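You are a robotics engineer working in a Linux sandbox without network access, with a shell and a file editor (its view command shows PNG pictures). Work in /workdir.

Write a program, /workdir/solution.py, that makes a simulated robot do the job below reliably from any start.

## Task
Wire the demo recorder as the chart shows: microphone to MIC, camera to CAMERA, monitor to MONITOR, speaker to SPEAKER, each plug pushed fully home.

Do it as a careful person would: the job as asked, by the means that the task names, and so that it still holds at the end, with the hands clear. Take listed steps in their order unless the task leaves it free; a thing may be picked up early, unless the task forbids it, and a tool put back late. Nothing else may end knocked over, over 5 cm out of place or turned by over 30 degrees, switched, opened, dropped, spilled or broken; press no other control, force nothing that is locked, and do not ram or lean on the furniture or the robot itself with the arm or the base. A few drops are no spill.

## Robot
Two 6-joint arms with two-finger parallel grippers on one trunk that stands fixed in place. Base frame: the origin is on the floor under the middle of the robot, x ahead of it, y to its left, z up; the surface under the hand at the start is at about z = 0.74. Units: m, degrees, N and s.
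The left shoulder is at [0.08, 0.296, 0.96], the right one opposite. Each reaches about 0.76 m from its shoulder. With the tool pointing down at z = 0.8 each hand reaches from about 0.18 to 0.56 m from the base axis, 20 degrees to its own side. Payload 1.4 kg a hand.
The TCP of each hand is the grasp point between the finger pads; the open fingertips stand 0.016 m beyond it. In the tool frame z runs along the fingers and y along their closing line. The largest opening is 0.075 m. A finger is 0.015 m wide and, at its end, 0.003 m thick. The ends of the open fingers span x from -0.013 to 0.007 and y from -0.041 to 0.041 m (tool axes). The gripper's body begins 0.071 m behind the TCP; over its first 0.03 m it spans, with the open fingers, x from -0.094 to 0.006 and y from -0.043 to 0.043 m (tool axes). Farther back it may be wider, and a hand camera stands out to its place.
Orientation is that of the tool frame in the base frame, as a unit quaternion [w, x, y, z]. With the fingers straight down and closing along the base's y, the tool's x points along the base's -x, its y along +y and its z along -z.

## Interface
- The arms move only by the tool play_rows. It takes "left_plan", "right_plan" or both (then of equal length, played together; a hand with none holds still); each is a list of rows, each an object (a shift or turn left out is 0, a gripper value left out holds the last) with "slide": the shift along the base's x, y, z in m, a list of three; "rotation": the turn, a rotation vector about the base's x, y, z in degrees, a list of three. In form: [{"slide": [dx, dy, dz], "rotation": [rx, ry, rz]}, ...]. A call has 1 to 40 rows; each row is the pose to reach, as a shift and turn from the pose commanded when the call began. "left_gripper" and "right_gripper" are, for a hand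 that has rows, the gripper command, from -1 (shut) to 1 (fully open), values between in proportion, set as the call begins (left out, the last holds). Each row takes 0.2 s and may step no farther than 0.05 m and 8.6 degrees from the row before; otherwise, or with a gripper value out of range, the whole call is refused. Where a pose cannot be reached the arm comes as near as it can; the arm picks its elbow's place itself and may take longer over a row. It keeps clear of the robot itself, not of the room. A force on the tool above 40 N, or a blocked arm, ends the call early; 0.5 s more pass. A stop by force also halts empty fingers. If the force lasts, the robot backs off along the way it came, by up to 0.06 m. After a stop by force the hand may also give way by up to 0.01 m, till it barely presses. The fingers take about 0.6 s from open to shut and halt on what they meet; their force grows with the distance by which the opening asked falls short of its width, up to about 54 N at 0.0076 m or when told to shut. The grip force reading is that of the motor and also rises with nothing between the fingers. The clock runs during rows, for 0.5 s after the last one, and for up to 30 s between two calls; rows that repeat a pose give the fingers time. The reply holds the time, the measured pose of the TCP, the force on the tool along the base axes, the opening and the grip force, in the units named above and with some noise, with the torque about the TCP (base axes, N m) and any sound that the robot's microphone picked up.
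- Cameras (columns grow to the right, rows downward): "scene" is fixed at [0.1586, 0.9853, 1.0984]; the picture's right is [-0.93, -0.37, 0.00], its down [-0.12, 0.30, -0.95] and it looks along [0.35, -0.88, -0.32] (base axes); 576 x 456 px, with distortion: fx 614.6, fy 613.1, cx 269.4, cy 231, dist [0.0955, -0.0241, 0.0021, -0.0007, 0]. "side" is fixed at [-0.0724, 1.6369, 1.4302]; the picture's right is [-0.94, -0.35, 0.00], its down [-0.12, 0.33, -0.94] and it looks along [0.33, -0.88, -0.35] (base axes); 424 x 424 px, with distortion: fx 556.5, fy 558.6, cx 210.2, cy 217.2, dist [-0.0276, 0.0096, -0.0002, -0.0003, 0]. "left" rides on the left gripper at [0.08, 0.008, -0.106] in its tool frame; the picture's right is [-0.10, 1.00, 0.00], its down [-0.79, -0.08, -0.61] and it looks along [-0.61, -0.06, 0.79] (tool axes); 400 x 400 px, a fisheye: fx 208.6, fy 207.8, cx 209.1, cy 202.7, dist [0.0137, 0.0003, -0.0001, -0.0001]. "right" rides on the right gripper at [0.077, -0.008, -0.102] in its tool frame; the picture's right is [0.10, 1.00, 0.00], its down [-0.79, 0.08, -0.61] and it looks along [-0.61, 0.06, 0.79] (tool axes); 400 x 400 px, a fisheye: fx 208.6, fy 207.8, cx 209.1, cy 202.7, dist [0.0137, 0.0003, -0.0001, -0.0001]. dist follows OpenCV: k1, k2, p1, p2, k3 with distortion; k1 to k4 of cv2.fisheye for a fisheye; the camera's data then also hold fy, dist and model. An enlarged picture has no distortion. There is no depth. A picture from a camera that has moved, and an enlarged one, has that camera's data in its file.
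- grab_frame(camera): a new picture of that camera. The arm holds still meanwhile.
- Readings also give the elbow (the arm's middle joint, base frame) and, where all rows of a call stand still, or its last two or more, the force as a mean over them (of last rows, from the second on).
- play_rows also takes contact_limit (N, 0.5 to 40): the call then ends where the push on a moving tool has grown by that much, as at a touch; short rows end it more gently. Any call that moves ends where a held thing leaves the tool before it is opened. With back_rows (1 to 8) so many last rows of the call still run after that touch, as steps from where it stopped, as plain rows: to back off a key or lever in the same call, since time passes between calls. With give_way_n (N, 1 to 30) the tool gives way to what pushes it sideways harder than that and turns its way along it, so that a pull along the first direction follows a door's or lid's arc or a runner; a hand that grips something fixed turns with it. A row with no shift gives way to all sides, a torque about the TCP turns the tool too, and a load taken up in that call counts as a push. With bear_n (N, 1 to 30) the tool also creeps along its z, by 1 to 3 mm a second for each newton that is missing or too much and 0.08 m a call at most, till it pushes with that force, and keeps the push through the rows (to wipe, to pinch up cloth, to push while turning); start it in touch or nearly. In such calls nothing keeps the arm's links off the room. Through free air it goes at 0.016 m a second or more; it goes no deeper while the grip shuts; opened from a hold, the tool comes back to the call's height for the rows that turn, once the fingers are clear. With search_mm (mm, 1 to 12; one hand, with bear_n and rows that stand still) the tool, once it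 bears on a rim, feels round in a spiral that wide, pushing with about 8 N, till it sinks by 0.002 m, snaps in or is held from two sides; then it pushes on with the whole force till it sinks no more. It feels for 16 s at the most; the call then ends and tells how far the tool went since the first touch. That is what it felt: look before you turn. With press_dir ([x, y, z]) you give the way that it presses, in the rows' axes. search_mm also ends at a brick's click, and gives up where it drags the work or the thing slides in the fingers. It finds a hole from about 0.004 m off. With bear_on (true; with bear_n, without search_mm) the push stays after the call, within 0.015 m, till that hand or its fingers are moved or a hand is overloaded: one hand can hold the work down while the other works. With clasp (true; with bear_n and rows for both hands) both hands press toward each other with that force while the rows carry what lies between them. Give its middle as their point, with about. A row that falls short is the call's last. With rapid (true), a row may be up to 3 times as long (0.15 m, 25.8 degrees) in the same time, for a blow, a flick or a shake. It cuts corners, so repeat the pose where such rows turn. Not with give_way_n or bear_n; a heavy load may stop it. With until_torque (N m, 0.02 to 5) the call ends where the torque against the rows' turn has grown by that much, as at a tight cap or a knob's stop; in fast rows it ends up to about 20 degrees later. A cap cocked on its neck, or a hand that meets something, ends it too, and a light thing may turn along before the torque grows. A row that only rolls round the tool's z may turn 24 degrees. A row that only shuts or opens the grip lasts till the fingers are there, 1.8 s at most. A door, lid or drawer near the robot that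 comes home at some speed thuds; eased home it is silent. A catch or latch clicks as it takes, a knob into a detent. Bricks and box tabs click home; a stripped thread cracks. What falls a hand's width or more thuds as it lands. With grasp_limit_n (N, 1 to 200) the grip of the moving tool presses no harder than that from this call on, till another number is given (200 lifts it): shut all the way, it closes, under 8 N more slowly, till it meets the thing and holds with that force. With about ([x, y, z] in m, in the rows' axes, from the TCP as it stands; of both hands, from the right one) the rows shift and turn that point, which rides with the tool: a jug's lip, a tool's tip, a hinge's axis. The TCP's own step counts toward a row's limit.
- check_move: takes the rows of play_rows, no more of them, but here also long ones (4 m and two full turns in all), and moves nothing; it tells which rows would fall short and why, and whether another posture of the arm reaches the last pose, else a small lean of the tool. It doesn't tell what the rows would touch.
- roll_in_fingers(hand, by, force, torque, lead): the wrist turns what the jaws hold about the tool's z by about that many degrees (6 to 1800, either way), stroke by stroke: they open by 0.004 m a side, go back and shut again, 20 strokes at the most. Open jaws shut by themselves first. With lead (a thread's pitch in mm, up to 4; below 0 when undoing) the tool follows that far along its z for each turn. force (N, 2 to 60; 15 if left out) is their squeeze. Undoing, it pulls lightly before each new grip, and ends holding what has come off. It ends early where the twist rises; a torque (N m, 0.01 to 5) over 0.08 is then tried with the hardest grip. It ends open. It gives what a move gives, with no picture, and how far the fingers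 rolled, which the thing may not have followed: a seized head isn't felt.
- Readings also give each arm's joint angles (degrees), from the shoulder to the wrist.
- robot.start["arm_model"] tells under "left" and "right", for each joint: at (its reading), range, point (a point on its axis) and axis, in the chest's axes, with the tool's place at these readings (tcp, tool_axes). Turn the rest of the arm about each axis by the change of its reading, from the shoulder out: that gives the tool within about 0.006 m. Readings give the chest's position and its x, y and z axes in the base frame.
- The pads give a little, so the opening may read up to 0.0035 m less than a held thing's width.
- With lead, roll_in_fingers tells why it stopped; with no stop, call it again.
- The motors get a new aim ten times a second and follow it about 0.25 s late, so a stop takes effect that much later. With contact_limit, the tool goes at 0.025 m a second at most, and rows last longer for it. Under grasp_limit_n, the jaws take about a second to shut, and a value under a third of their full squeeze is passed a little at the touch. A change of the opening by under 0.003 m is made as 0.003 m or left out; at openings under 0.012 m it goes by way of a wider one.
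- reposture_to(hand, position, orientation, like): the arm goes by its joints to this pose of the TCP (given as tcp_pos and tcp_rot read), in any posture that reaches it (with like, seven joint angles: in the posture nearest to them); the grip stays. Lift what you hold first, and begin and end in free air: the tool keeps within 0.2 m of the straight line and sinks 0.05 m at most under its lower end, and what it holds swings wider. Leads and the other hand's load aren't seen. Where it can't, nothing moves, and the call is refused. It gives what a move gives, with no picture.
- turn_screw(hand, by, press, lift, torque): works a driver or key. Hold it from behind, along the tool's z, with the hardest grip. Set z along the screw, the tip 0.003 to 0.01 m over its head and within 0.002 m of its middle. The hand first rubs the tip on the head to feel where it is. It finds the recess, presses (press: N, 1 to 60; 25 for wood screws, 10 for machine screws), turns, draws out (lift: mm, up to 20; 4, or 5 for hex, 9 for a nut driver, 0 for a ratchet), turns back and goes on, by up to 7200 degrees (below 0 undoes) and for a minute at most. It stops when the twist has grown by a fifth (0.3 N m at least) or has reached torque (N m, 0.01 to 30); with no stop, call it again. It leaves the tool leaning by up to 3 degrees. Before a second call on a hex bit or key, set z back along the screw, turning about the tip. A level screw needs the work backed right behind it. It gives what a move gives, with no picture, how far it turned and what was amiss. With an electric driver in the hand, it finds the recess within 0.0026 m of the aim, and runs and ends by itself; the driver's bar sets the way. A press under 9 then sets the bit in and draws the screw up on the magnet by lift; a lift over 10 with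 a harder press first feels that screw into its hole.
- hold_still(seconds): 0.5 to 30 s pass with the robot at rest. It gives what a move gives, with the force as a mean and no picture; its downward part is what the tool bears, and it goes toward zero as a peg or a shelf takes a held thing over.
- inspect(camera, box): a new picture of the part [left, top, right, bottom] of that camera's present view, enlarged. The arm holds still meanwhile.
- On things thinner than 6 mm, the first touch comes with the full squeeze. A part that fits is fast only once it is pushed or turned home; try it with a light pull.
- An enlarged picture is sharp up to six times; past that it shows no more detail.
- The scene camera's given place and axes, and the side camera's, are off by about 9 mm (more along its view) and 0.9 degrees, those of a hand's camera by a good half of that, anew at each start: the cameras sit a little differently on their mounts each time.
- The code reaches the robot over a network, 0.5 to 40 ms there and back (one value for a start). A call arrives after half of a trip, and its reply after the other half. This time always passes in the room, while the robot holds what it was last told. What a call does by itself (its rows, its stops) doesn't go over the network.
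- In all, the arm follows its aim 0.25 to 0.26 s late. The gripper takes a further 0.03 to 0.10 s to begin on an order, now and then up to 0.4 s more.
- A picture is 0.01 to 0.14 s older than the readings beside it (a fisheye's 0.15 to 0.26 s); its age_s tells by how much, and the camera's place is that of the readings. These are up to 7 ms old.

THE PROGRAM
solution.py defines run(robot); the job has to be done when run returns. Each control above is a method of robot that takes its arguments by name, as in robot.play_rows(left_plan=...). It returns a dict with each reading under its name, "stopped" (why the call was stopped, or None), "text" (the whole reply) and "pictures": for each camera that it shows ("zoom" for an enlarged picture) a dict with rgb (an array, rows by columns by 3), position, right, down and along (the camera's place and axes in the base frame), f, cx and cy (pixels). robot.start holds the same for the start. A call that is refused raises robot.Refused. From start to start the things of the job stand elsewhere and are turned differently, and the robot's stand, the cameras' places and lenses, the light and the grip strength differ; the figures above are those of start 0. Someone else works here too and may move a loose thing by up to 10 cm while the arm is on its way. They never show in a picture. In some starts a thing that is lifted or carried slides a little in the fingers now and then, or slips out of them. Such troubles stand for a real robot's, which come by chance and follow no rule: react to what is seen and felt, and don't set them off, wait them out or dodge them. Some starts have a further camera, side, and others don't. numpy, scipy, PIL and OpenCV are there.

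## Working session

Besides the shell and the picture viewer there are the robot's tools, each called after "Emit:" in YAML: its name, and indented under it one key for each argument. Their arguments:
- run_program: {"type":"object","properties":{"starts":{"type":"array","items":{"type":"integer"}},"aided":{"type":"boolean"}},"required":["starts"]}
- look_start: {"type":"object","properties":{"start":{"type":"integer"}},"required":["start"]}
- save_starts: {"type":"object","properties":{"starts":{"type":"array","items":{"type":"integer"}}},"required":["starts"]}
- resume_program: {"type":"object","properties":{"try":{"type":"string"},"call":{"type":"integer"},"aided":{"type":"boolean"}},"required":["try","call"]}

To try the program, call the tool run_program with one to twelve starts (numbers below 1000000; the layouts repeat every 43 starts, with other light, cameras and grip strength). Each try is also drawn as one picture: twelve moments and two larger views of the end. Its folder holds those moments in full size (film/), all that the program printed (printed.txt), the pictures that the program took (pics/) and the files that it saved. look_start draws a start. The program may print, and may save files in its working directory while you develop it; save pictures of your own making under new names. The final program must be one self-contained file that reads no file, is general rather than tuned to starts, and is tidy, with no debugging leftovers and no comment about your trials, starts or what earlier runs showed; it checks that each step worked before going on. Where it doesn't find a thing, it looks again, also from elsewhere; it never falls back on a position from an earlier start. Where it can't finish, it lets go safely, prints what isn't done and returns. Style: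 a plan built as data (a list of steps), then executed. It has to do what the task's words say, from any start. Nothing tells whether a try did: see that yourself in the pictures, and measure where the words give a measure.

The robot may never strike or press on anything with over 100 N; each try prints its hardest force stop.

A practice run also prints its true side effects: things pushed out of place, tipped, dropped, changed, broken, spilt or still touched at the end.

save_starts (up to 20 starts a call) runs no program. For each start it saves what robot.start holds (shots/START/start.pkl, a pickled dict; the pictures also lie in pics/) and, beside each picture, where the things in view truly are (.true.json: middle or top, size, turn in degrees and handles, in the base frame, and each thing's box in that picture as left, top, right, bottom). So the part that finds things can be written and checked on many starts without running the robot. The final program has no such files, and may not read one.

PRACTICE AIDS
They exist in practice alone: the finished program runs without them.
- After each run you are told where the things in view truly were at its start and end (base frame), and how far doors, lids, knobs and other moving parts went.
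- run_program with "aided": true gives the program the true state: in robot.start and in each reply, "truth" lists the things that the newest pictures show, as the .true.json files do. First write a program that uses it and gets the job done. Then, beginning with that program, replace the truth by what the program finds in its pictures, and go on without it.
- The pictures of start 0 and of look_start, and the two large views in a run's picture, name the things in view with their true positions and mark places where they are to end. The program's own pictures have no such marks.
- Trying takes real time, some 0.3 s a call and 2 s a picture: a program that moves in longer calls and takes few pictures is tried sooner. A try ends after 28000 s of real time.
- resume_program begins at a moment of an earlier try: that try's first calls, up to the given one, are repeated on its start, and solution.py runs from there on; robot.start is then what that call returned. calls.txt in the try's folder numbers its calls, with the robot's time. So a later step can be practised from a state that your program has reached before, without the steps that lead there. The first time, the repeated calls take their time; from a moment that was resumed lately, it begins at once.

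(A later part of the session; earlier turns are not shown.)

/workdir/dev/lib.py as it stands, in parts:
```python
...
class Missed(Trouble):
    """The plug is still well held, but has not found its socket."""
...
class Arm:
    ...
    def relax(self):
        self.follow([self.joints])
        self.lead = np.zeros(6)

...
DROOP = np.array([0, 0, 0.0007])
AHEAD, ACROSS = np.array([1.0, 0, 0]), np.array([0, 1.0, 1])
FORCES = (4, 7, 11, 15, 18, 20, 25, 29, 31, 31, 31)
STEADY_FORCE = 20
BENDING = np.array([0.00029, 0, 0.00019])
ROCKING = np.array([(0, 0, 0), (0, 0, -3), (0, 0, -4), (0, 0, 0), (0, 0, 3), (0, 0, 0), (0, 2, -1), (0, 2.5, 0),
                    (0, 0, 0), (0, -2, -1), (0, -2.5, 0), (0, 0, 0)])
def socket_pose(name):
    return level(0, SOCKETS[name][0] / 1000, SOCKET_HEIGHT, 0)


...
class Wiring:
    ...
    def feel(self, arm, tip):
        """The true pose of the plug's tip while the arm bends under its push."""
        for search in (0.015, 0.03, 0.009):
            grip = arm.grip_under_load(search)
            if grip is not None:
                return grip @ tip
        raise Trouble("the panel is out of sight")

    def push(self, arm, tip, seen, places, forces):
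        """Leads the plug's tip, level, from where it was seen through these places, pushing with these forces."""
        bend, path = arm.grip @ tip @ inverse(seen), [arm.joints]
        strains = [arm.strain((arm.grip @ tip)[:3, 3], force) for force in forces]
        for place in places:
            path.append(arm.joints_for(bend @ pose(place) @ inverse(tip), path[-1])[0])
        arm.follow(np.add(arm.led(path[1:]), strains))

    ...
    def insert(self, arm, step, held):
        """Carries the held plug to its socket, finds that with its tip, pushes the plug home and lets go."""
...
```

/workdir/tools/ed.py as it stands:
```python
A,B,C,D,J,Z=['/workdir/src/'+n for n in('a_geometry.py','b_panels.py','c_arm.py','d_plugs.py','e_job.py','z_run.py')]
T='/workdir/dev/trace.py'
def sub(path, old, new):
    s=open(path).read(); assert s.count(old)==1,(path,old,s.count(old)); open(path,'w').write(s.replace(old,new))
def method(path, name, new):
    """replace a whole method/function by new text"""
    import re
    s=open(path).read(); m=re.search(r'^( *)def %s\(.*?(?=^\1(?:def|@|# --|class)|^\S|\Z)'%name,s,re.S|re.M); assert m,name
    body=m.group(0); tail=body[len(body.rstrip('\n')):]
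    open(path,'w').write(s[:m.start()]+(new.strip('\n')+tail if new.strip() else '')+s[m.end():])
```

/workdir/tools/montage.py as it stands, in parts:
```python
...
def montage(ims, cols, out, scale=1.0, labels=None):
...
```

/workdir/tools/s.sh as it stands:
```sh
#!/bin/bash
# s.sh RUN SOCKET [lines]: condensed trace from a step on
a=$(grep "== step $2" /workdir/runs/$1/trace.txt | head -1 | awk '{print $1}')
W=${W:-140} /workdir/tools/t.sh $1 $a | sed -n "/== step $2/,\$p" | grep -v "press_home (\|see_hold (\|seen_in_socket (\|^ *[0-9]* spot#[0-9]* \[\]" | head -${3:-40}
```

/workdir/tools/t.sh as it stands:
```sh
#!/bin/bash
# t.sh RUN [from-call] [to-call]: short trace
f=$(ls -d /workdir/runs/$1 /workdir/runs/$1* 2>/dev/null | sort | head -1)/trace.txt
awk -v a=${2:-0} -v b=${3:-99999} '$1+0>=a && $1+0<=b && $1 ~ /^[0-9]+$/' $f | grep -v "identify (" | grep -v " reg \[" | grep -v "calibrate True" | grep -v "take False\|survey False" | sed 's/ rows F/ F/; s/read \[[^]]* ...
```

Emit:
run_program:
  starts: [130,131,132,133,134,135,136,137,138,140,141,142]

```text
start 130: the program ran to its end; ended at 782 s after 532 calls; force stops 0; side effects: none; picture: runs/037_start130/film.png
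truly, at the start (base frame, m): red microphone lead middle [0.579, 0.354, 0.744]; red microphone plug middle [0.433, 0.368, 0.747], turned 74.0 degrees; red microphone plug middle [0.71, 0.29, 0.747], turned -106.0 degrees; grey video lead middle [0.497, 0.518, 0.743]; grey video plug middle [0.361, 0.517, 0.746], turned 80.0 degrees; grey video plug middle [0.624, 0.469, 0.746], turned -100.0 degrees; black video lead middle [0.449, -0.433, 0.743]; black video plug middle [0.314, -0.442, 0.746], turned 105.0 degrees; black video plug middle [0.572, -0.375, 0.746], turned -75.0 degrees; green speaker lead middle [0.538, -0.357, 0.743]; green speaker plug middle [0.414, -0.306, 0.746], turned 76.0 degrees; green speaker plug middle [0.678, -0.373, 0.746], turned -104.0 degrees
truly, at the end (base frame, m): red microphone lead middle [0.369, 0.202, 0.765]; red microphone plug middle [0.444, 0.119, 0.78], turned -90.0 degrees; red microphone plug middle [0.444, 0.29, 0.78], turned -90.0 degrees; grey video lead middle [0.36, 0.13, 0.767]; grey video plug middle [0.433, 0.063, 0.78], turned -91.0 degrees; grey video plug middle [0.433, 0.201, 0.781], turned -90.0 degrees; black video lead middle [0.361, -0.059, 0.766]; black video plug middle [0.433, 0.006, 0.78], turned -89.0 degrees; black video plug middle [0.433, -0.131, 0.78], turned -91.0 degrees; green speaker lead middle [0.371, -0.131, 0.771]; green speaker plug middle [0.435, -0.049, 0.78], turned -89.0 degrees; green speaker plug middle [0.436, -0.225, 0.78], turned -90.0 degrees

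start 131: the program ran to its end; ended at 727 s after 485 calls; force stops 0; side effects: none; picture: runs/037_start131/film.png
truly, at the start (base frame, m): red microphone lead middle [0.525, 0.353, 0.744]; red microphone plug middle [0.38, 0.37, 0.747], turned 73.0 degrees; red microphone plug middle [0.655, 0.286, 0.747], turned -107.0 degrees; grey video lead middle [0.501, 0.519, 0.743]; grey video plug middle [0.366, 0.501, 0.746], turned 87.0 degrees; grey video plug middle [0.633, 0.487, 0.746], turned -93.0 degrees; black video lead middle [0.447, -0.442, 0.743]; black video plug middle [0.317, -0.403, 0.746], turned 84.0 degrees; black video plug middle [0.583, -0.431, 0.746], turned -96.0 degrees; green speaker lead middle [0.483, -0.351, 0.743]; green speaker plug middle [0.348, -0.322, 0.746], turned 89.0 degrees; green speaker plug middle [0.62, -0.329, 0.746], turned -91.0 degrees
truly, at the end (base frame, m): red microphone lead middle [0.369, 0.203, 0.764]; red microphone plug middle [0.444, 0.119, 0.78], turned -90.0 degrees; red microphone plug middle [0.444, 0.29, 0.78], turned -90.0 degrees; grey video lead middle [0.36, 0.13, 0.766]; grey video plug middle [0.433, 0.064, 0.78], turned -91.0 degrees; grey video plug middle [0.433, 0.201, 0.781], turned -90.0 degrees; black video lead middle [0.362, -0.059, 0.765]; black video plug middle [0.433, 0.007, 0.78], turned -89.0 degrees; black video plug middle [0.433, -0.131, 0.78], turned -91.0 degrees; green speaker lead middle [0.37, -0.135, 0.767]; green speaker plug middle [0.436, -0.049, 0.78], turned -90.0 degrees; green speaker plug middle [0.436, -0.225, 0.78], turned -89.0 degrees

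start 132: the program ran to its end; ended at 803 s after 533 calls; force stops 0; side effects: none; picture: runs/037_start132/film.png
truly, at the start (base frame, m): red microphone lead middle [0.463, 0.396, 0.744]; red microphone plug middle [0.324, 0.348, 0.747], turned 99.0 degrees; red microphone plug middle [0.609, 0.394, 0.747], turned -81.0 degrees; grey video lead middle [0.595, 0.43, 0.744]; grey video plug middle [0.464, 0.393, 0.746], turned 95.0 degrees; grey video plug middle [0.73, 0.417, 0.746], turned -85.0 degrees; black video lead middle [0.619, -0.366, 0.743]; black video plug middle [0.487, -0.401, 0.746], turned 116.0 degrees; black video plug middle [0.728, -0.286, 0.746], turned -64.0 degrees; green speaker lead middle [0.569, -0.302, 0.743]; green speaker plug middle [0.433, -0.325, 0.746], turned 110.0 degrees; green speaker plug middle [0.688, -0.231, 0.746], turned -70.0 degrees
truly, at the end (base frame, m): red microphone lead middle [0.37, 0.202, 0.763]; red microphone plug middle [0.444, 0.119, 0.78], turned -90.0 degrees; red microphone plug middle [0.444, 0.29, 0.78], turned -90.0 degrees; grey video lead middle [0.363, 0.13, 0.762]; grey video plug middle [0.433, 0.063, 0.78], turned -91.0 degrees; grey video plug middle [0.433, 0.201, 0.781], turned -90.0 degrees; black video lead middle [0.361, -0.06, 0.765]; black video plug middle [0.433, 0.006, 0.78], turned -89.0 degrees; black video plug middle [0.433, -0.131, 0.78], turned -90.0 degrees; green speaker lead middle [0.369, -0.135, 0.768]; green speaker plug middle [0.436, -0.049, 0.78], turned -90.0 degrees; green speaker plug middle [0.436, -0.225, 0.78], turned -90.0 degrees

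start 133: the program ran to its end; ended at 814 s after 545 calls; force stops 0; side effects: none; picture: runs/037_start133/film.png
truly, at the start (base frame, m): red microphone lead middle [0.468, 0.511, 0.744]; red microphone plug middle [0.326, 0.475, 0.747], turned 94.0 degrees; red microphone plug middle [0.614, 0.497, 0.747], turned -86.0 degrees; grey video lead middle [0.442, 0.565, 0.743]; grey video plug middle [0.308, 0.542, 0.746], turned 89.0 degrees; grey video plug middle [0.575, 0.536, 0.746], turned -91.0 degrees; black video lead middle [0.547, -0.259, 0.743]; black video plug middle [0.433, -0.186, 0.746], turned 68.0 degrees; black video plug middle [0.681, -0.284, 0.746], turned -112.0 degrees; green speaker lead middle [0.481, -0.151, 0.744]; green speaker plug middle [0.362, -0.082, 0.746], turned 72.0 degrees; green speaker plug middle [0.62, -0.168, 0.746], turned -108.0 degrees; wiring chart middle [0.717, 0.25, 0.873], turned -92.0 degrees
truly, at the end (base frame, m): red microphone lead middle [0.369, 0.302, 0.764]; red microphone plug middle [0.444, 0.219, 0.78], turned -90.0 degrees; red microphone plug middle [0.443, 0.39, 0.78], turned -90.0 degrees; grey video lead middle [0.361, 0.23, 0.766]; grey video plug middle [0.433, 0.163, 0.78], turned -91.0 degrees; grey video plug middle [0.433, 0.301, 0.781], turned -90.0 degrees; black video lead middle [0.361, 0.04, 0.766]; black video plug middle [0.433, 0.106, 0.78], turned -88.0 degrees; black video plug middle [0.433, -0.031, 0.78], turned -91.0 degrees; green speaker lead middle [0.37, -0.034, 0.77]; green speaker plug middle [0.436, 0.051, 0.78], turned -89.0 degrees; green speaker plug middle [0.436, -0.125, 0.78], turned -90.0 degrees

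start 134: the program ran to its end; ended at 795 s after 530 calls; force stops 0; side effects: none; picture: runs/037_start134/film.png
truly, at the start (base frame, m): red microphone lead middle [0.549, 0.308, 0.744]; red microphone plug middle [0.406, 0.286, 0.747], turned 89.0 degrees; red microphone plug middle [0.694, 0.281, 0.747], turned -91.0 degrees; grey video lead middle [0.454, 0.362, 0.743]; grey video plug middle [0.321, 0.337, 0.746], turned 90.0 degrees; grey video plug middle [0.587, 0.336, 0.746], turned -90.0 degrees; black video lead middle [0.594, -0.448, 0.744]; black video plug middle [0.46, -0.426, 0.746], turned 90.0 degrees; black video plug middle [0.726, -0.416, 0.746], turned -88.0 degrees; green speaker lead middle [0.472, -0.444, 0.743]; green speaker plug middle [0.336, -0.419, 0.746], turned 90.0 degrees; green speaker plug middle [0.608, -0.419, 0.746], turned -90.0 degrees
truly, at the end (base frame, m): red microphone lead middle [0.37, 0.1, 0.765]; red microphone plug middle [0.444, 0.019, 0.78], turned -90.0 degrees; red microphone plug middle [0.444, 0.19, 0.78], turned -90.0 degrees; grey video lead middle [0.362, 0.03, 0.764]; grey video plug middle [0.433, -0.036, 0.78], turned -92.0 degrees; grey video plug middle [0.433, 0.101, 0.781], turned -90.0 degrees; black video lead middle [0.361, -0.16, 0.765]; black video plug middle [0.433, -0.094, 0.78], turned -89.0 degrees; black video plug middle [0.433, -0.231, 0.78], turned -90.0 degrees; green speaker lead middle [0.369, -0.235, 0.769]; green speaker plug middle [0.436, -0.149, 0.78], turned -89.0 degrees; green speaker plug middle [0.435, -0.325, 0.78], turned -90.0 degrees

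start 135: the program ran to its end; ended at 749 s after 501 calls; force stops 1, the hardest at 40 N; side effects: none; picture: runs/037_start135/film.png
truly, at the start (base frame, m): red microphone lead middle [0.498, 0.334, 0.744]; red microphone plug middle [0.352, 0.326, 0.747], turned 83.0 degrees; red microphone plug middle [0.638, 0.291, 0.747], turned -97.0 degrees; grey video lead middle [0.548, 0.418, 0.743]; grey video plug middle [0.413, 0.402, 0.746], turned 86.0 degrees; grey video plug middle [0.68, 0.382, 0.746], turned -94.0 degrees; black video lead middle [0.587, -0.439, 0.743]; black video plug middle [0.469, -0.371, 0.746], turned 71.0 degrees; black video plug middle [0.722, -0.458, 0.746], turned -109.0 degrees; green speaker lead middle [0.499, -0.368, 0.743]; green speaker plug middle [0.364, -0.344, 0.746], turned 91.0 degrees; green speaker plug middle [0.636, -0.339, 0.746], turned -89.0 degrees
truly, at the end (base frame, m): red microphone lead middle [0.37, 0.152, 0.763]; red microphone plug middle [0.444, 0.069, 0.78], turned -90.0 degrees; red microphone plug middle [0.444, 0.24, 0.78], turned -90.0 degrees; grey video lead middle [0.361, 0.08, 0.765]; grey video plug middle [0.433, 0.013, 0.78], turned -91.0 degrees; grey video plug middle [0.433, 0.151, 0.78], turned -90.0 degrees; black video lead middle [0.361, -0.109, 0.766]; black video plug middle [0.433, -0.044, 0.78], turned -89.0 degrees; black video plug middle [0.432, -0.181, 0.781], turned -91.0 degrees; green speaker lead middle [0.37, -0.184, 0.77]; green speaker plug middle [0.436, -0.099, 0.78], turned -89.0 degrees; green speaker plug middle [0.436, -0.275, 0.78], turned -90.0 degrees

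start 136: the program ran to its end; ended at 785 s after 528 calls; force stops 0; side effects: none; picture: runs/037_start136/film.png
truly, at the start (base frame, m): red microphone lead middle [0.544, 0.462, 0.744]; red microphone plug middle [0.412, 0.4, 0.747], turned 105.0 degrees; red microphone plug middle [0.69, 0.474, 0.747], turned -75.0 degrees; grey video lead middle [0.56, 0.407, 0.743]; grey video plug middle [0.436, 0.351, 0.746], turned 103.0 degrees; grey video plug middle [0.696, 0.412, 0.746], turned -77.0 degrees; black video lead middle [0.6, -0.42, 0.743]; black video plug middle [0.465, -0.409, 0.746], turned 96.0 degrees; black video plug middle [0.73, -0.381, 0.746], turned -84.0 degrees; green speaker lead middle [0.535, -0.302, 0.743]; green speaker plug middle [0.403, -0.259, 0.746], turned 82.0 degrees; green speaker plug middle [0.673, -0.295, 0.746], turned -98.0 degrees
truly, at the end (base frame, m): red microphone lead middle [0.369, 0.202, 0.764]; red microphone plug middle [0.444, 0.119, 0.78], turned -90.0 degrees; red microphone plug middle [0.444, 0.29, 0.78], turned -90.0 degrees; grey video lead middle [0.36, 0.13, 0.766]; grey video plug middle [0.433, 0.063, 0.78], turned -91.0 degrees; grey video plug middle [0.433, 0.201, 0.78], turned -90.0 degrees; black video lead middle [0.362, -0.06, 0.764]; black video plug middle [0.433, 0.007, 0.78], turned -89.0 degrees; black video plug middle [0.433, -0.131, 0.78], turned -90.0 degrees; green speaker lead middle [0.37, -0.135, 0.767]; green speaker plug middle [0.436, -0.049, 0.78], turned -89.0 degrees; green speaker plug middle [0.436, -0.225, 0.78], turned -90.0 degrees

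start 137: the program ran to its end; ended at 719 s after 485 calls; force stops 0; side effects: none; picture: runs/037_start137/film.png
truly, at the start (base frame, m): red microphone lead middle [0.519, 0.41, 0.744]; red microphone plug middle [0.376, 0.382, 0.747], turned 91.0 degrees; red microphone plug middle [0.664, 0.388, 0.747], turned -89.0 degrees; grey video lead middle [0.515, 0.499, 0.743]; grey video plug middle [0.385, 0.459, 0.746], turned 96.0 degrees; grey video plug middle [0.651, 0.489, 0.746], turned -84.0 degrees; black video lead middle [0.605, -0.367, 0.743]; black video plug middle [0.489, -0.298, 0.746], turned 70.0 degrees; black video plug middle [0.739, -0.389, 0.746], turned -110.0 degrees; green speaker lead middle [0.515, -0.379, 0.743]; green speaker plug middle [0.399, -0.301, 0.746], turned 67.0 degrees; green speaker plug middle [0.649, -0.416, 0.746], turned -116.0 degrees
truly, at the end (base frame, m): red microphone lead middle [0.419, 0.202, 0.764]; red microphone plug middle [0.494, 0.119, 0.78], turned -90.0 degrees; red microphone plug middle [0.494, 0.29, 0.78], turned -90.0 degrees; grey video lead middle [0.41, 0.13, 0.767]; grey video plug middle [0.483, 0.064, 0.78], turned -91.0 degrees; grey video plug middle [0.483, 0.201, 0.78], turned -90.0 degrees; black video lead middle [0.411, -0.059, 0.766]; black video plug middle [0.483, 0.006, 0.78], turned -89.0 degrees; black video plug middle [0.483, -0.131, 0.78], turned -90.0 degrees; green speaker lead middle [0.419, -0.135, 0.768]; green speaker plug middle [0.486, -0.049, 0.78], turned -89.0 degrees; green speaker plug middle [0.486, -0.225, 0.78], turned -90.0 degrees

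start 138: the program ran to its end; ended at 757 s after 501 calls; force stops 0; side effects: none; picture: runs/037_start138/film.png
truly, at the start (base frame, m): red microphone lead middle [0.589, 0.347, 0.744]; red microphone plug middle [0.449, 0.305, 0.747], turned 97.0 degrees; red microphone plug middle [0.734, 0.339, 0.747], turned -83.0 degrees; grey video lead middle [0.502, 0.409, 0.743]; grey video plug middle [0.373, 0.368, 0.746], turned 97.0 degrees; grey video plug middle [0.638, 0.399, 0.746], turned -83.0 degrees; black video lead middle [0.554, -0.441, 0.743]; black video plug middle [0.421, -0.413, 0.746], turned 89.0 degrees; black video plug middle [0.688, -0.419, 0.746], turned -91.0 degrees; green speaker lead middle [0.423, -0.403, 0.745]; green speaker plug middle [0.297, -0.349, 0.746], turned 77.0 degrees; green speaker plug middle [0.562, -0.407, 0.746], turned -103.0 degrees
truly, at the end (base frame, m): red microphone lead middle [0.369, 0.102, 0.765]; red microphone plug middle [0.444, 0.019, 0.78], turned -90.0 degrees; red microphone plug middle [0.444, 0.19, 0.78], turned -90.0 degrees; grey video lead middle [0.36, 0.029, 0.771]; grey video plug middle [0.433, -0.037, 0.78], turned -90.0 degrees; grey video plug middle [0.433, 0.101, 0.781], turned -90.0 degrees; black video lead middle [0.361, -0.159, 0.765]; black video plug middle [0.433, -0.093, 0.78], turned -89.0 degrees; black video plug middle [0.433, -0.231, 0.78], turned -91.0 degrees; green speaker lead middle [0.369, -0.234, 0.769]; green speaker plug middle [0.436, -0.149, 0.78], turned -89.0 degrees; green speaker plug middle [0.436, -0.325, 0.78], turned -89.0 degrees

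start 140: the program ran to its end; ended at 681 s after 462 calls; force stops 0; side effects: none; picture: runs/037_start140/film.png
truly, at the start (base frame, m): red microphone lead middle [0.523, 0.408, 0.744]; red microphone plug middle [0.377, 0.413, 0.747], turned 78.0 degrees; red microphone plug middle [0.658, 0.352, 0.747], turned -102.0 degrees; grey video lead middle [0.494, 0.518, 0.743]; grey video plug middle [0.359, 0.498, 0.746], turned 87.0 degrees; grey video plug middle [0.626, 0.486, 0.746], turned -93.0 degrees; black video lead middle [0.568, -0.452, 0.743]; black video plug middle [0.432, -0.443, 0.746], turned 97.0 degrees; black video plug middle [0.698, -0.412, 0.746], turned -83.0 degrees; green speaker lead middle [0.606, -0.34, 0.743]; green speaker plug middle [0.47, -0.315, 0.746], turned 90.0 degrees; green speaker plug middle [0.742, -0.314, 0.746], turned -90.0 degrees
truly, at the end (base frame, m): red microphone lead middle [0.419, 0.202, 0.765]; red microphone plug middle [0.494, 0.119, 0.78], turned -90.0 degrees; red microphone plug middle [0.494, 0.29, 0.78], turned -90.0 degrees; grey video lead middle [0.41, 0.13, 0.768]; grey video plug middle [0.483, 0.063, 0.78], turned -90.0 degrees; grey video plug middle [0.483, 0.201, 0.781], turned -90.0 degrees; black video lead middle [0.411, -0.06, 0.766]; black video plug middle [0.483, 0.006, 0.78], turned -89.0 degrees; black video plug middle [0.483, -0.131, 0.78], turned -90.0 degrees; green speaker lead middle [0.419, -0.135, 0.768]; green speaker plug middle [0.484, -0.049, 0.78], turned -89.0 degrees; green speaker plug middle [0.485, -0.225, 0.78], turned -89.0 degrees

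start 141: the program ran to its end; ended at 705 s after 480 calls; force stops 0; side effects: none; picture: runs/037_start141/film.png
truly, at the start (base frame, m): red microphone lead middle [0.509, 0.465, 0.744]; red microphone plug middle [0.37, 0.421, 0.747], turned 98.0 degrees; red microphone plug middle [0.655, 0.46, 0.747], turned -82.0 degrees; grey video lead middle [0.56, 0.379, 0.743]; grey video plug middle [0.425, 0.365, 0.746], turned 85.0 degrees; grey video plug middle [0.691, 0.342, 0.746], turned -95.0 degrees; black video lead middle [0.558, -0.408, 0.743]; black video plug middle [0.422, -0.419, 0.746], turned 106.0 degrees; black video plug middle [0.679, -0.348, 0.746], turned -74.0 degrees; green speaker lead middle [0.484, -0.298, 0.743]; green speaker plug middle [0.351, -0.259, 0.746], turned 84.0 degrees; green speaker plug middle [0.622, -0.286, 0.746], turned -96.0 degrees
truly, at the end (base frame, m): red microphone lead middle [0.369, 0.202, 0.765]; red microphone plug middle [0.444, 0.119, 0.78], turned -90.0 degrees; red microphone plug middle [0.444, 0.29, 0.78], turned -90.0 degrees; grey video lead middle [0.36, 0.13, 0.767]; grey video plug middle [0.433, 0.063, 0.78], turned -91.0 degrees; grey video plug middle [0.433, 0.201, 0.78], turned -89.0 degrees; black video lead middle [0.362, -0.06, 0.764]; black video plug middle [0.433, 0.006, 0.78], turned -89.0 degrees; black video plug middle [0.433, -0.131, 0.78], turned -91.0 degrees; green speaker lead middle [0.369, -0.135, 0.767]; green speaker plug middle [0.436, -0.049, 0.78], turned -89.0 degrees; green speaker plug middle [0.435, -0.225, 0.78], turned -89.0 degrees

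start 142: the program ran to its end; ended at 793 s after 529 calls; force stops 0; side effects: none; picture: runs/037_start142/film.png
truly, at the start (base frame, m): red microphone lead middle [0.472, 0.414, 0.744]; red microphone plug middle [0.328, 0.389, 0.747], turned 90.0 degrees; red microphone plug middle [0.616, 0.389, 0.747], turned -90.0 degrees; grey video lead middle [0.498, 0.51, 0.743]; grey video plug middle [0.379, 0.446, 0.746], turned 107.0 degrees; grey video plug middle [0.633, 0.526, 0.746], turned -73.0 degrees; black video lead middle [0.56, -0.333, 0.745]; black video plug middle [0.43, -0.294, 0.746], turned 86.0 degrees; black video plug middle [0.695, -0.323, 0.746], turned -96.0 degrees; green speaker lead middle [0.455, -0.32, 0.743]; green speaker plug middle [0.326, -0.272, 0.746], turned 80.0 degrees; green speaker plug middle [0.593, -0.318, 0.746], turned -101.0 degrees
truly, at the end (base frame, m): red microphone lead middle [0.369, 0.202, 0.765]; red microphone plug middle [0.444, 0.119, 0.78], turned -90.0 degrees; red microphone plug middle [0.444, 0.29, 0.78], turned -90.0 degrees; grey video lead middle [0.36, 0.13, 0.767]; grey video plug middle [0.433, 0.063, 0.78], turned -91.0 degrees; grey video plug middle [0.433, 0.201, 0.781], turned -90.0 degrees; black video lead middle [0.361, -0.06, 0.766]; black video plug middle [0.433, 0.006, 0.78], turned -89.0 degrees; black video plug middle [0.433, -0.131, 0.78], turned -91.0 degrees; green speaker lead middle [0.369, -0.135, 0.769]; green speaker plug middle [0.436, -0.049, 0.78], turned -89.0 degrees; green speaker plug middle [0.436, -0.225, 0.78], turned -89.0 degrees
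```

```bash
cd /workdir; ls runs/037_start140 | head -20; ls runs/037_start140/pics | wc -l; cat runs/037_start140/printed.txt; grep -n -i "snap" runs/037_start140/calls.txt | head -20; tail -5 runs/037_start140/calls.txt | cut -c1-300
```

```text
calls.txt
film
film.png
pics
printed.txt
solution.py
412
458 674.7 s play_rows
459 676.9 s play_rows
460 676.9 s grab_frame
461 676.9 s inspect
462 681.1 s play_rows
```

View /workdir/runs/037_start140/film.png

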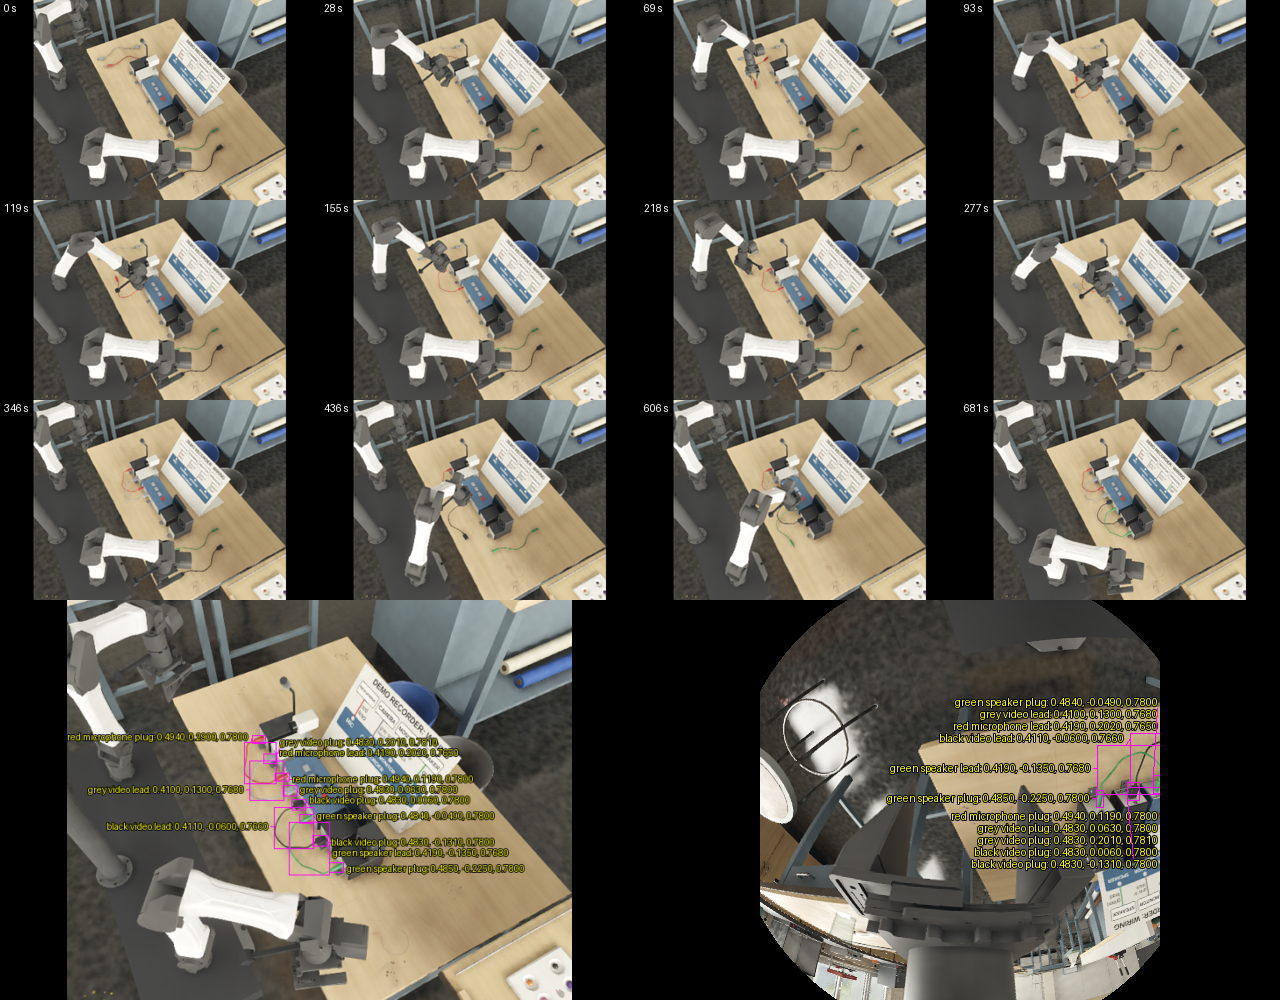

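```bash
cd /workdir && grep inspect runs/037_start140/calls.txt | tail -12; ls runs/037_start140/pics | grep zoom | grep png | tail -12; cat tools/montage.py; ls runs/037_start137/pics | grep zoom | grep png | tail -12
```

```text
325 489.3 s inspect
354 521.4 s inspect
357 525.5 s inspect
360 528.1 s inspect
370 550.7 s inspect
373 557.0 s inspect
378 570.3 s inspect
413 613.0 s inspect
416 616.3 s inspect
419 622.0 s inspect
424 633.1 s inspect
461 676.9 s inspect
367_zoom.png
397_zoom.png
400_zoom.png
403_zoom.png
414_zoom.png
417_zoom.png
422_zoom.png
459_zoom.png
462_zoom.png
465_zoom.png
470_zoom.png
509_zoom.png
import sys, cv2, numpy as np
def montage(ims, cols, out, scale=1.0, labels=None):
    ims=[cv2.imread(i) if isinstance(i,str) else i for i in ims]
    h=max(i.shape[0] for i in ims); w=max(i.shape[1] for i in ims)
    rows=(len(ims)+cols-1)//cols
    M=np.zeros((rows*h,cols*w,3),np.uint8)
    for k,i in enumerate(ims):
        if i.ndim==2: i=np.dstack([i]*3)
        r,c=divmod(k,cols); M[r*h:r*h+i.shape[0],c*w:c*w+i.shape[1]]=i
        if labels: cv2.putText(M,str(labels[k]),(c*w+4,r*h+16),0,0.55,(0,255,255),2)
    if scale!=1: M=cv2.resize(M,None,fx=scale,fy=scale,interpolation=cv2.INTER_AREA if scale<1 else cv2.INTER_CUBIC)
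    cv2.imwrite(out,M)
if __name__=='__main__':
    out=sys.argv[1]; cols=int(sys.argv[2]); sc=float(sys.argv[3])
    montage(sys.argv[4:],cols,out,sc,[s.split('/')[-1][:-4] for s in sys.argv[4:]])
395_zoom.png
427_zoom.png
431_zoom.png
434_zoom.png
444_zoom.png
448_zoom.png
453_zoom.png
487_zoom.png
490_zoom.png
493_zoom.png
499_zoom.png
533_zoom.png
```

```bash
cd /workdir && python3 - <<'E'
import sys,cv2; sys.path.insert(0,'tools')
from montage import montage
fs=['runs/037_start140/pics/459_zoom.png','runs/037_start140/pics/509_zoom.png','runs/037_start137/pics/487_zoom.png','runs/037_start137/pics/533_zoom.png']
montage([cv2.rotate(cv2.imread(f),cv2.ROTATE_180) for f in fs],2,'out/m1.png',1.2,[f[5:] for f in fs])
E
```

```text
(no output)
```

View /workdir/out/m1.png

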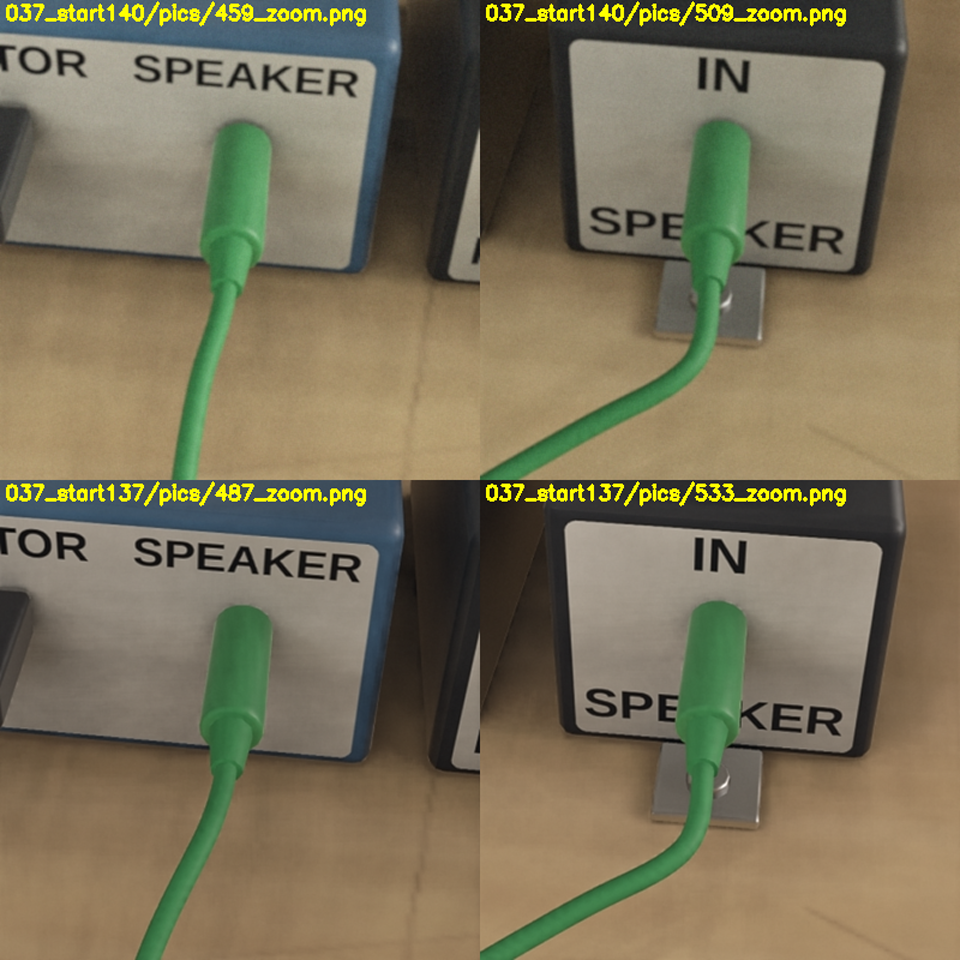

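```bash
cd /workdir && for d in runs/036_start*; do echo -n "$(basename $d): "; grep -E "in socket|^ *[0-9]+ DONE" $d/trace.txt | awk '/in socket/{x=$4; gsub(/\(/,"",x); s=s" "x} /DONE/{printf "%s[%s ] ", $3, s; s=""} END{print ""}'; done; tools/s.sh 036_start44 SPEAKER 40 | tail -22
```

```text
036_start108: MIC[ -15.3 ] microphone[ -15.3 ] CAMERA[ -15.5 ] camera[ -15.8 ] MONITOR[ -15.3 ] monitor[ -15.1 ] SPEAKER[ -15.3 ] speaker[ -15.4 ] 
036_start109: MIC[ -16.0 ] microphone[ -15.1 ] CAMERA[ -14.7 ] camera[ -15.1 ] MONITOR[ -16.6 ] monitor[ -15.9 ] SPEAKER[ -15.4 ] speaker[ -15.0 ] 
036_start120: MIC[ -16.7 ] microphone[ -15.0 ] CAMERA[ -15.2 ] camera[ -15.6 ] MONITOR[ -15.3 ] monitor[ -15.5 ] SPEAKER[ -20.7 -21.1 -15.3 ] speaker[ -15.3 ] 
036_start123: MIC[ -15.5 ] microphone[ -15.4 ] CAMERA[ -14.7 ] camera[ -15.6 ] MONITOR[ -22.0 -15.3 -19.4 -15.4 -15.3 ] monitor[ -16.4 ] SPEAKER[ -15.2 ] speaker[ -15.2 ] 
036_start44: MIC[ -15.7 ] microphone[ -16.6 ] CAMERA[ -15.0 ] camera[ -15.5 ] MONITOR[ -16.2 ] monitor[ -15.9 ] SPEAKER[ -20.4 -20.6 -15.3 ] speaker[ -15.2 ] 
036_start48: MIC[ -15.5 ] microphone[ -16.8 ] CAMERA[ -15.3 ] camera[ -15.7 ] MONITOR[ -15.9 ] monitor[ -15.3 ] SPEAKER[ -14.9 ] speaker[ -15.3 ] 
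036_start49: MIC[ -15.9 ] microphone[ -15.5 ] CAMERA[ -15.1 ] camera[ -15.1 ] MONITOR[ -15.3 ] monitor[ -15.6 ] SPEAKER[ -14.9 ] speaker[ -14.9 ] 
036_start52: MIC[ -15.1 ] microphone[ -15.9 ] CAMERA[ -15.5 ] camera[ -14.8 ] MONITOR[ -14.5 ] monitor[ -18.0 ] SPEAKER[ -15.1 ] speaker[ -15.5 ] 
036_start56: MIC[ -15.6 ] microphone[ -15.3 ] CAMERA[ -15.4 ] camera[ -16.0 ] MONITOR[ -14.9 ] monitor[ -14.5 ] SPEAKER[ -15.1 ] speaker[ -15.5 ] 
036_start61: MIC[ -15.3 ] microphone[ -15.3 ] CAMERA[ -15.2 ] camera[ -14.8 ] MONITOR[ -16.0 ] monitor[ -16.4 ] SPEAKER[ -15.0 ] speaker[ -15.1 ] 
036_start70: MIC[ -15.1 ] microphone[ -15.8 ] CAMERA[ -15.2 ] camera[ -15.0 ] MONITOR[ -17.0 ] monitor[ -15.8 ] SPEAKER[ -15.0 ] speaker[ -16.2 ] 
036_start89: MIC[ -15.5 ] microphone[ -16.2 ] CAMERA[ -14.8 ] camera[ -14.7 ] MONITOR[ -14.9 ] monitor[ -15.2 ] SPEAKER[ -15.2 ] speaker[ -15.4 ] 
 495 !! connect/attempt/insert/press_home/push  stopped in row 6 (right hand): the arm was blocked; 
 497 [play_rows] stopped in row 9 (right hand): the force on the tool passed its limit at 40 N (the readings are from after the stop); 
 497 !! connect/attempt/insert/press_home/push  stopped in row 9 (right hand): the force on the tool passed its limit at 40 N (the readings 
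 499 [play_rows] stopped in row 9 (right hand): the arm was blocked; 
 499 !! connect/attempt/insert/press_home/push  stopped in row 9 (right hand): the arm was blocked; 
 506 in socket (-20.4 -84.1 40.2 | 0.4 -0.5 0.0)
 506 !! connect/attempt/insert/let_go the plug is not home
 506 recover w 74.9
 513 in socket (-20.6 -84.1 40.2 | 0.5 -0.4 -0.1)
 520 push_again (7.1 -83.8 39.4 | 0.4 0.3 -0.2) 
 533 [play_rows] heard: snap
 540 in socket (-15.3 -83.7 40.1 | -0.3 -1.0 0.0)
 540 DONE SPEAKER
 540 == step speaker
 542 spot#187 [('0.87', '-108 -254 -90')]
 543 plug (-108.1 -252.4 6.3 | -86.9 0.7 0.0)
 546 fit#190 take (-108.7 -252.5 6.0 | -87.4 -0.7 -0.0) q 0.94 rel (0.2 -0.6 0.1 | -0.5 -0.7 -0.0)
 549 took at (-108.4 -246.4 6.4 | -79.9 0.0 0.0) w 10.7
 551 hold (6.7 0.0 -0.6 | -0.4 -1.5 0.1)
 558 touch (-0.7 -260.0 48.3 | 0.0 0.6 0.1) F 4 f [-9. 1. 2.] w 10.7 from [-3.1 0.5 0.2]
 559 hold (7.4 0.1 -0.9 | -0.6 -2.5 0.1)
 566 touch (4.6 -259.5 40.8 | -0.1 -0.2 -0.1) F 4 f [-8. -0. 2.] w 10.7 from [-3. -0.1 -0. ]
```

```bash
cd /workdir && for s in 48 70 108; do tools/s.sh 036_start$s speaker 60 | grep -E "press_home|snap|in socket|touch" | tail -12 | cut -c1-120; echo; done; tools/s.sh 036_start44 SPEAKER 60 | grep -E "press_home|snap|in socket|touch" | head -24| cut -c1-120
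```

```text
 525 touch (0.9 -259.8 50.4 | 0.1 0.1 -0.4) F 4 f [-9. 0. 2.] w 11.0 from [-2.2 -0.8 -0.2]
 533 touch (1.1 -260.0 41.1 | -0.0 -0.1 -0.1) F 4 f [-8. -0. -0.] w 11.0 from [-2.8 -1.4 0.1]
 546 [play_rows] heard: snap
 553 in socket (-15.3 -259.9 40.2 | 0.6 -0.8 0.1)

 460 touch (0.9 -260.9 50.3 | -0.2 0.6 -0.4) F 4 f [-10. -1. 2.] w 10.9 from [-2.8 -0.4 -0.1]
 468 touch (3.5 -259.6 40.7 | -0.0 -0.4 -0.1) F 4 f [-7. 0. -1.] w 10.9 from [-2.7 -0.7 -0.1]
 479 [play_rows] heard: snap
 486 in socket (-16.2 -259.8 40.1 | 0.3 -0.9 0.0)

 559 touch (-0.5 -260.0 47.9 | 0.2 0.8 -0.3) F 4 f [-9. -0. 1.] w 11.0 from [-3. -0.7 0.8]
 567 touch (3.1 -259.9 41.3 | -0.1 -0.2 -0.0) F 4 f [-8. 1. 1.] w 11.0 from [-3.1 0.8 -0.4]
 582 [play_rows] heard: snap
 589 in socket (-15.4 -259.9 40.2 | 0.4 -0.8 0.1)

 468 touch (0.3 -84.0 50.1 | 0.1 0.5 -0.5) F 4 f [-7. -1. 1.] w 11.2 from [-4.8 -0.1 -0.9]
 476 touch (3.6 -83.7 41.8 | -0.0 0.1 -0.2) F 4 f [-8. -3. 2.] w 11.2 from [-2.3 -0.4 0.5]
 495 !! connect/attempt/insert/press_home/push  stopped in row 6 (right hand): the arm was blocked; 
 497 !! connect/attempt/insert/press_home/push  stopped in row 9 (right hand): the force on the tool passed its limit at
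 499 !! connect/attempt/insert/press_home/push  stopped in row 9 (right hand): the arm was blocked; 
 506 in socket (-20.4 -84.1 40.2 | 0.4 -0.5 0.0)
 513 in socket (-20.6 -84.1 40.2 | 0.5 -0.4 -0.1)
 533 [play_rows] heard: snap
 540 in socket (-15.3 -83.7 40.1 | -0.3 -1.0 0.0)
 558 touch (-0.7 -260.0 48.3 | 0.0 0.6 0.1) F 4 f [-9. 1. 2.] w 10.7 from [-3.1 0.5 0.2]
 566 touch (4.6 -259.5 40.8 | -0.1 -0.2 -0.1) F 4 f [-8. -0. 2.] w 10.7 from [-3. -0.1 -0. ]
 577 [play_rows] heard: snap
 584 in socket (-15.2 -259.5 40.2 | 0.0 -1.1 0.1)
```

```bash
cd /workdir && cat tools/s.sh; for s in 70:468:486 48:533:553 108:567:589; do IFS=: read a b c <<< "$s"; awk -v b=$b -v c=$c '$1>=b && $1<=c' runs/036_start$a/trace.txt | grep -v fit# | cut -c1-130; echo; done
```

```text
#!/bin/bash
# s.sh RUN SOCKET [lines]: condensed trace from a step on
a=$(grep "== step $2" /workdir/runs/$1/trace.txt | head -1 | awk '{print $1}')
W=${W:-140} /workdir/tools/t.sh $1 $a | sed -n "/== step $2/,\$p" | grep -v "press_home (\|see_hold (\|seen_in_socket (\|^ *[0-9]* spot#[0-9]* \[\]" | head -${3:-40}
 468   touch (3.5 -259.6 40.7 | -0.0 -0.4 -0.1) F 4 f [-7.  0. -1.] w 10.9 from [-2.7 -0.7 -0.1]
 470   press_home (4.2 -259.4 40.8 | -0.0 -0.0 -0.2) F 4 f [-10.  -1.   1.] w 10.9
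 472   press_home (6.4 -259.6 40.7 | -0.1 0.1 -0.1) F 7 f [-9.  0. -1.] w 10.9
 474   press_home (7.6 -259.6 40.7 | 0.1 0.3 0.2) F 7 f [-13.  -0.   1.] w 10.9
 476   press_home (8.8 -259.6 40.7 | 0.2 0.1 0.1) F 11 f [-16.   1.  -0.] w 10.9
 478   press_home (9.9 -259.7 41.0 | 0.1 0.1 0.0) F 15 f [-21.  -0.   1.] w 10.9
 479    [play_rows] heard: snap
 480   press_home (12.5 -259.6 40.6 | 0.1 -0.2 0.1) F 18 f [-20.   1.  -1.] w 10.9
 486  in socket (-16.2 -259.8 40.1 | 0.3 -0.9 0.0)
 486 DONE speaker

 533   touch (1.1 -260.0 41.1 | -0.0 -0.1 -0.1) F 4 f [-8. -0. -0.] w 11.0 from [-2.8 -1.4  0.1]
 535   enter (3.5 -259.7 40.4 | 0.2 -0.8 -0.0) F 4 f [-5. -1. -2.] w 11.0
 537   press_home (4.2 -259.4 40.2 | -0.1 0.2 -0.1) F 4 f [-8. -1.  0.] w 11.0
 539   press_home (6.6 -259.3 40.2 | 0.3 0.1 0.0) F 7 f [-10.   2.  -2.] w 11.0
 541   press_home (7.4 -259.7 40.6 | 0.2 0.0 0.0) F 7 f [-11.   2.  -0.] w 11.0
 543   press_home (8.5 -259.5 40.1 | -0.0 0.2 0.2) F 11 f [-16.   3.  -0.] w 11.0
 545   press_home (9.4 -259.8 40.2 | -0.0 0.1 0.2) F 15 f [-19.   3.   0.] w 11.0
 546    [play_rows] heard: snap
 547   press_home (13.6 -260.0 39.9 | 0.3 -0.0 0.2) F 18 f [-18.   1.  -4.] w 11.0
 553  in socket (-15.3 -259.9 40.2 | 0.6 -0.8 0.1)
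 553 DONE speaker

 567   touch (3.1 -259.9 41.3 | -0.1 -0.2 -0.0) F 4 f [-8.  1.  1.] w 11.0 from [-3.1  0.8 -0.4]
 569   press_home (3.8 -259.8 41.2 | -0.0 0.3 -0.2) F 4 f [-11.   0.   3.] w 11.0
 571   press_home (7.2 -259.8 41.0 | 0.0 0.1 0.2) F 7 f [-11.   0.   3.] w 11.0
 573   press_home (7.5 -259.9 40.9 | -0.0 0.4 0.0) F 7 f [-15.  -0.   4.] w 11.0
 575   press_home (7.8 -259.9 41.5 | -0.0 0.4 0.0) F 11 f [-17.  -0.   4.] w 11.0
 577   press_home (9.3 -259.9 40.9 | 0.1 0.4 0.1) F 15 f [-23.  -1.   4.] w 11.0
 579   press_home (9.6 -260.0 40.7 | 0.2 0.4 0.0) F 15 f [-22.   0.   5.] w 11.0
 581   press_home (9.9 -259.9 40.9 | -0.2 0.4 0.2) F 18 f [-23.  -1.   2.] w 11.0
 582    [play_rows] heard: snap
 583   press_home (13.6 -259.9 40.8 | -0.2 -0.2 0.3) F 20 f [-27.  -0.   3.] w 11.0
 589  in socket (-15.4 -259.9 40.2 | 0.4 -0.8 0.1)
 589 DONE speaker
```

```bash
cd /workdir && python3 - <<'E'
import sys; sys.path.insert(0,'tools')
from ed import *
method(J,'press_home','''
    def press_home(self, arm, step, tip, seen):
        """Feeds the plug in with no more force than it takes, rocking it where it sticks, till it snaps home.

        The snap can come a little before the end, so the push goes on till the plug sinks no more.
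        """
        centre = socket_pose(step.socket)[:3, 3] + DROOP
        level_now, held_force, stride = 0, FORCES[0], 0.003
        for _ in range(40):
            force, depth, snapped = FORCES[level_now], seen[0, 3], arm.heard_snap
            if snapped:
                forces = np.outer([np.clip(force, 15, STEADY_FORCE)] * 2, AHEAD)
            elif force > STEADY_FORCE:
                aside = (0, 0, 2 * (level_now % 3 - 1) * (force == FORCES[-1]))
                forces = np.outer((18, force, force, force, 16), AHEAD) + aside
            else:
                forces = force * AHEAD + (ROCKING if force > 12 else ROCKING[:1])
            places = centre + (depth + stride) * AHEAD + np.outer(forces[:, 0] - held_force, BENDING)
            held_force = 0
            with suppress(Trouble):
                self.push(arm, tip, seen, places, forces)
                held_force = forces[-1, 0]
            seen = self.feel(arm, tip)
            sunk = seen[0, 3] - depth
            stride = 0.002 if arm.heard_snap else np.clip(1.3 * sunk, 0.002, 0.006)
            level_now += sunk < 0.0012 and not arm.heard_snap
            if seen[0, 3] > 0.003:
                self.lodged.add(step)
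            elif force > 12 and step not in self.lodged:
                arm.relax()
                raise Missed("the plug stood on the socket's rim")
            if snapped and sunk < 0.0006 or level_now == len(FORCES) or seen[0, 3] > step.lead.pin_length + 0.005:
                break
        arm.relax()
''')
E
cat tools/resume.sh; tools/resume.sh 036_start70 speaker
```

```text
#!/bin/bash
# resume.sh RUN SNAP : build a dev solution that resumes from that snapshot; prints the call number
cd /workdir; d=$(ls -d runs/$1* | head -1); echo "RESUME='/workdir/$d/snap_$2.pkl'" > dev/_resume.py
tools/build.sh src/z_run.py dev/_resume.py dev/trace.py
python3 -c "import pickle,sys;sys.path.insert(0,'dev');print('$d',pickle.load(open('$d/snap_$2.pkl','rb'))['calls'])"
runs/036_start70 442
```

Emit:
resume_program:
  try: "runs/036_start70"
  call: 442

```text
start 70: the program ran to its end; ended at 737 s after 51 calls; force stops 0; side effects: none; picture: runs/038_start70/film.png
truly, at the start (base frame, m): red microphone lead middle [0.562, 0.409, 0.746]; red microphone plug middle [0.429, 0.354, 0.747], turned 102.0 degrees; red microphone plug middle [0.711, 0.413, 0.747], turned -78.0 degrees; grey video lead middle [0.649, 0.379, 0.743]; grey video plug middle [0.513, 0.385, 0.746], turned 76.0 degrees; grey video plug middle [0.773, 0.322, 0.746], turned -104.0 degrees; black video lead middle [0.487, -0.425, 0.743]; black video plug middle [0.359, -0.38, 0.746], turned 81.0 degrees; black video plug middle [0.623, -0.42, 0.746], turned -99.0 degrees; green speaker lead middle [0.53, -0.316, 0.743]; green speaker plug middle [0.417, -0.237, 0.746], turned 65.0 degrees; green speaker plug middle [0.664, -0.35, 0.746], turned -115.0 degrees
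truly, at the end (base frame, m): red microphone lead middle [0.42, 0.198, 0.766]; red microphone plug middle [0.494, 0.119, 0.78], turned -90.0 degrees; red microphone plug middle [0.494, 0.29, 0.78], turned -90.0 degrees; grey video lead middle [0.41, 0.13, 0.768]; grey video plug middle [0.483, 0.063, 0.78], turned -91.0 degrees; grey video plug middle [0.483, 0.201, 0.781], turned -90.0 degrees; black video lead middle [0.411, -0.059, 0.765]; black video plug middle [0.483, 0.006, 0.78], turned -89.0 degrees; black video plug middle [0.483, -0.131, 0.78], turned -91.0 degrees; green speaker lead middle [0.419, -0.135, 0.768]; green speaker plug middle [0.486, -0.049, 0.78], turned -89.0 degrees; green speaker plug middle [0.486, -0.225, 0.78], turned -89.0 degrees
```

```bash
cd /workdir && grep -v fit# runs/038_start70/trace.txt | tail -16 | cut -c1-130
```

```text
 460   touch (0.9 -260.6 50.0 | -0.1 0.3 -0.4) F 4 f [-11.  -0.   2.] w 10.9 from [-3.7 -0.2 -1.4]
 461  hold (5.4 0.1 -0.4 | -0.7 -1.5 0.1)
 468   touch (3.7 -259.6 40.4 | -0.2 0.1 0.0) F 4 f [-8.  0. -0.] w 10.9 from [-2.2  0.5  0.5]
 470   press_home (4.1 -259.8 40.5 | 0.1 0.6 0.0) F 4 f [-10.  -1.   1.] w 10.9
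 472   press_home (7.2 -259.5 40.2 | 0.1 0.2 -0.1) F 7 f [-10.   1.  -0.] w 10.9
 474   press_home (7.9 -260.0 40.0 | 0.2 0.4 -0.1) F 7 f [-13.  -0.   1.] w 10.9
 476   press_home (8.1 -259.8 40.2 | 0.0 0.6 0.1) F 11 f [-16.   0.  -0.] w 10.9
 478   press_home (9.6 -259.7 40.4 | 0.0 0.2 0.3) F 15 f [-21.  -0.   1.] w 10.9
 480   press_home (9.9 -259.7 40.4 | 0.1 0.2 0.3) F 15 f [-21.  -1.   0.] w 10.9
 482   press_home (11.9 -259.6 40.2 | -0.1 0.2 0.2) F 18 f [-22.   0.  -0.] w 10.9
 483    [play_rows] heard: snap
 484   press_home (13.8 -259.9 40.1 | -0.1 0.1 0.1) F 18 f [-24.   1.   1.] w 10.9
 486   press_home (13.8 -259.9 40.1 | -0.1 0.1 0.1) F 18 f [-25.   0.   0.] w 10.9
 492  in socket (-14.9 -259.8 40.1 | 0.4 -0.9 0.1)
 492 DONE speaker
 493 real 119 s cpu 4 s
```

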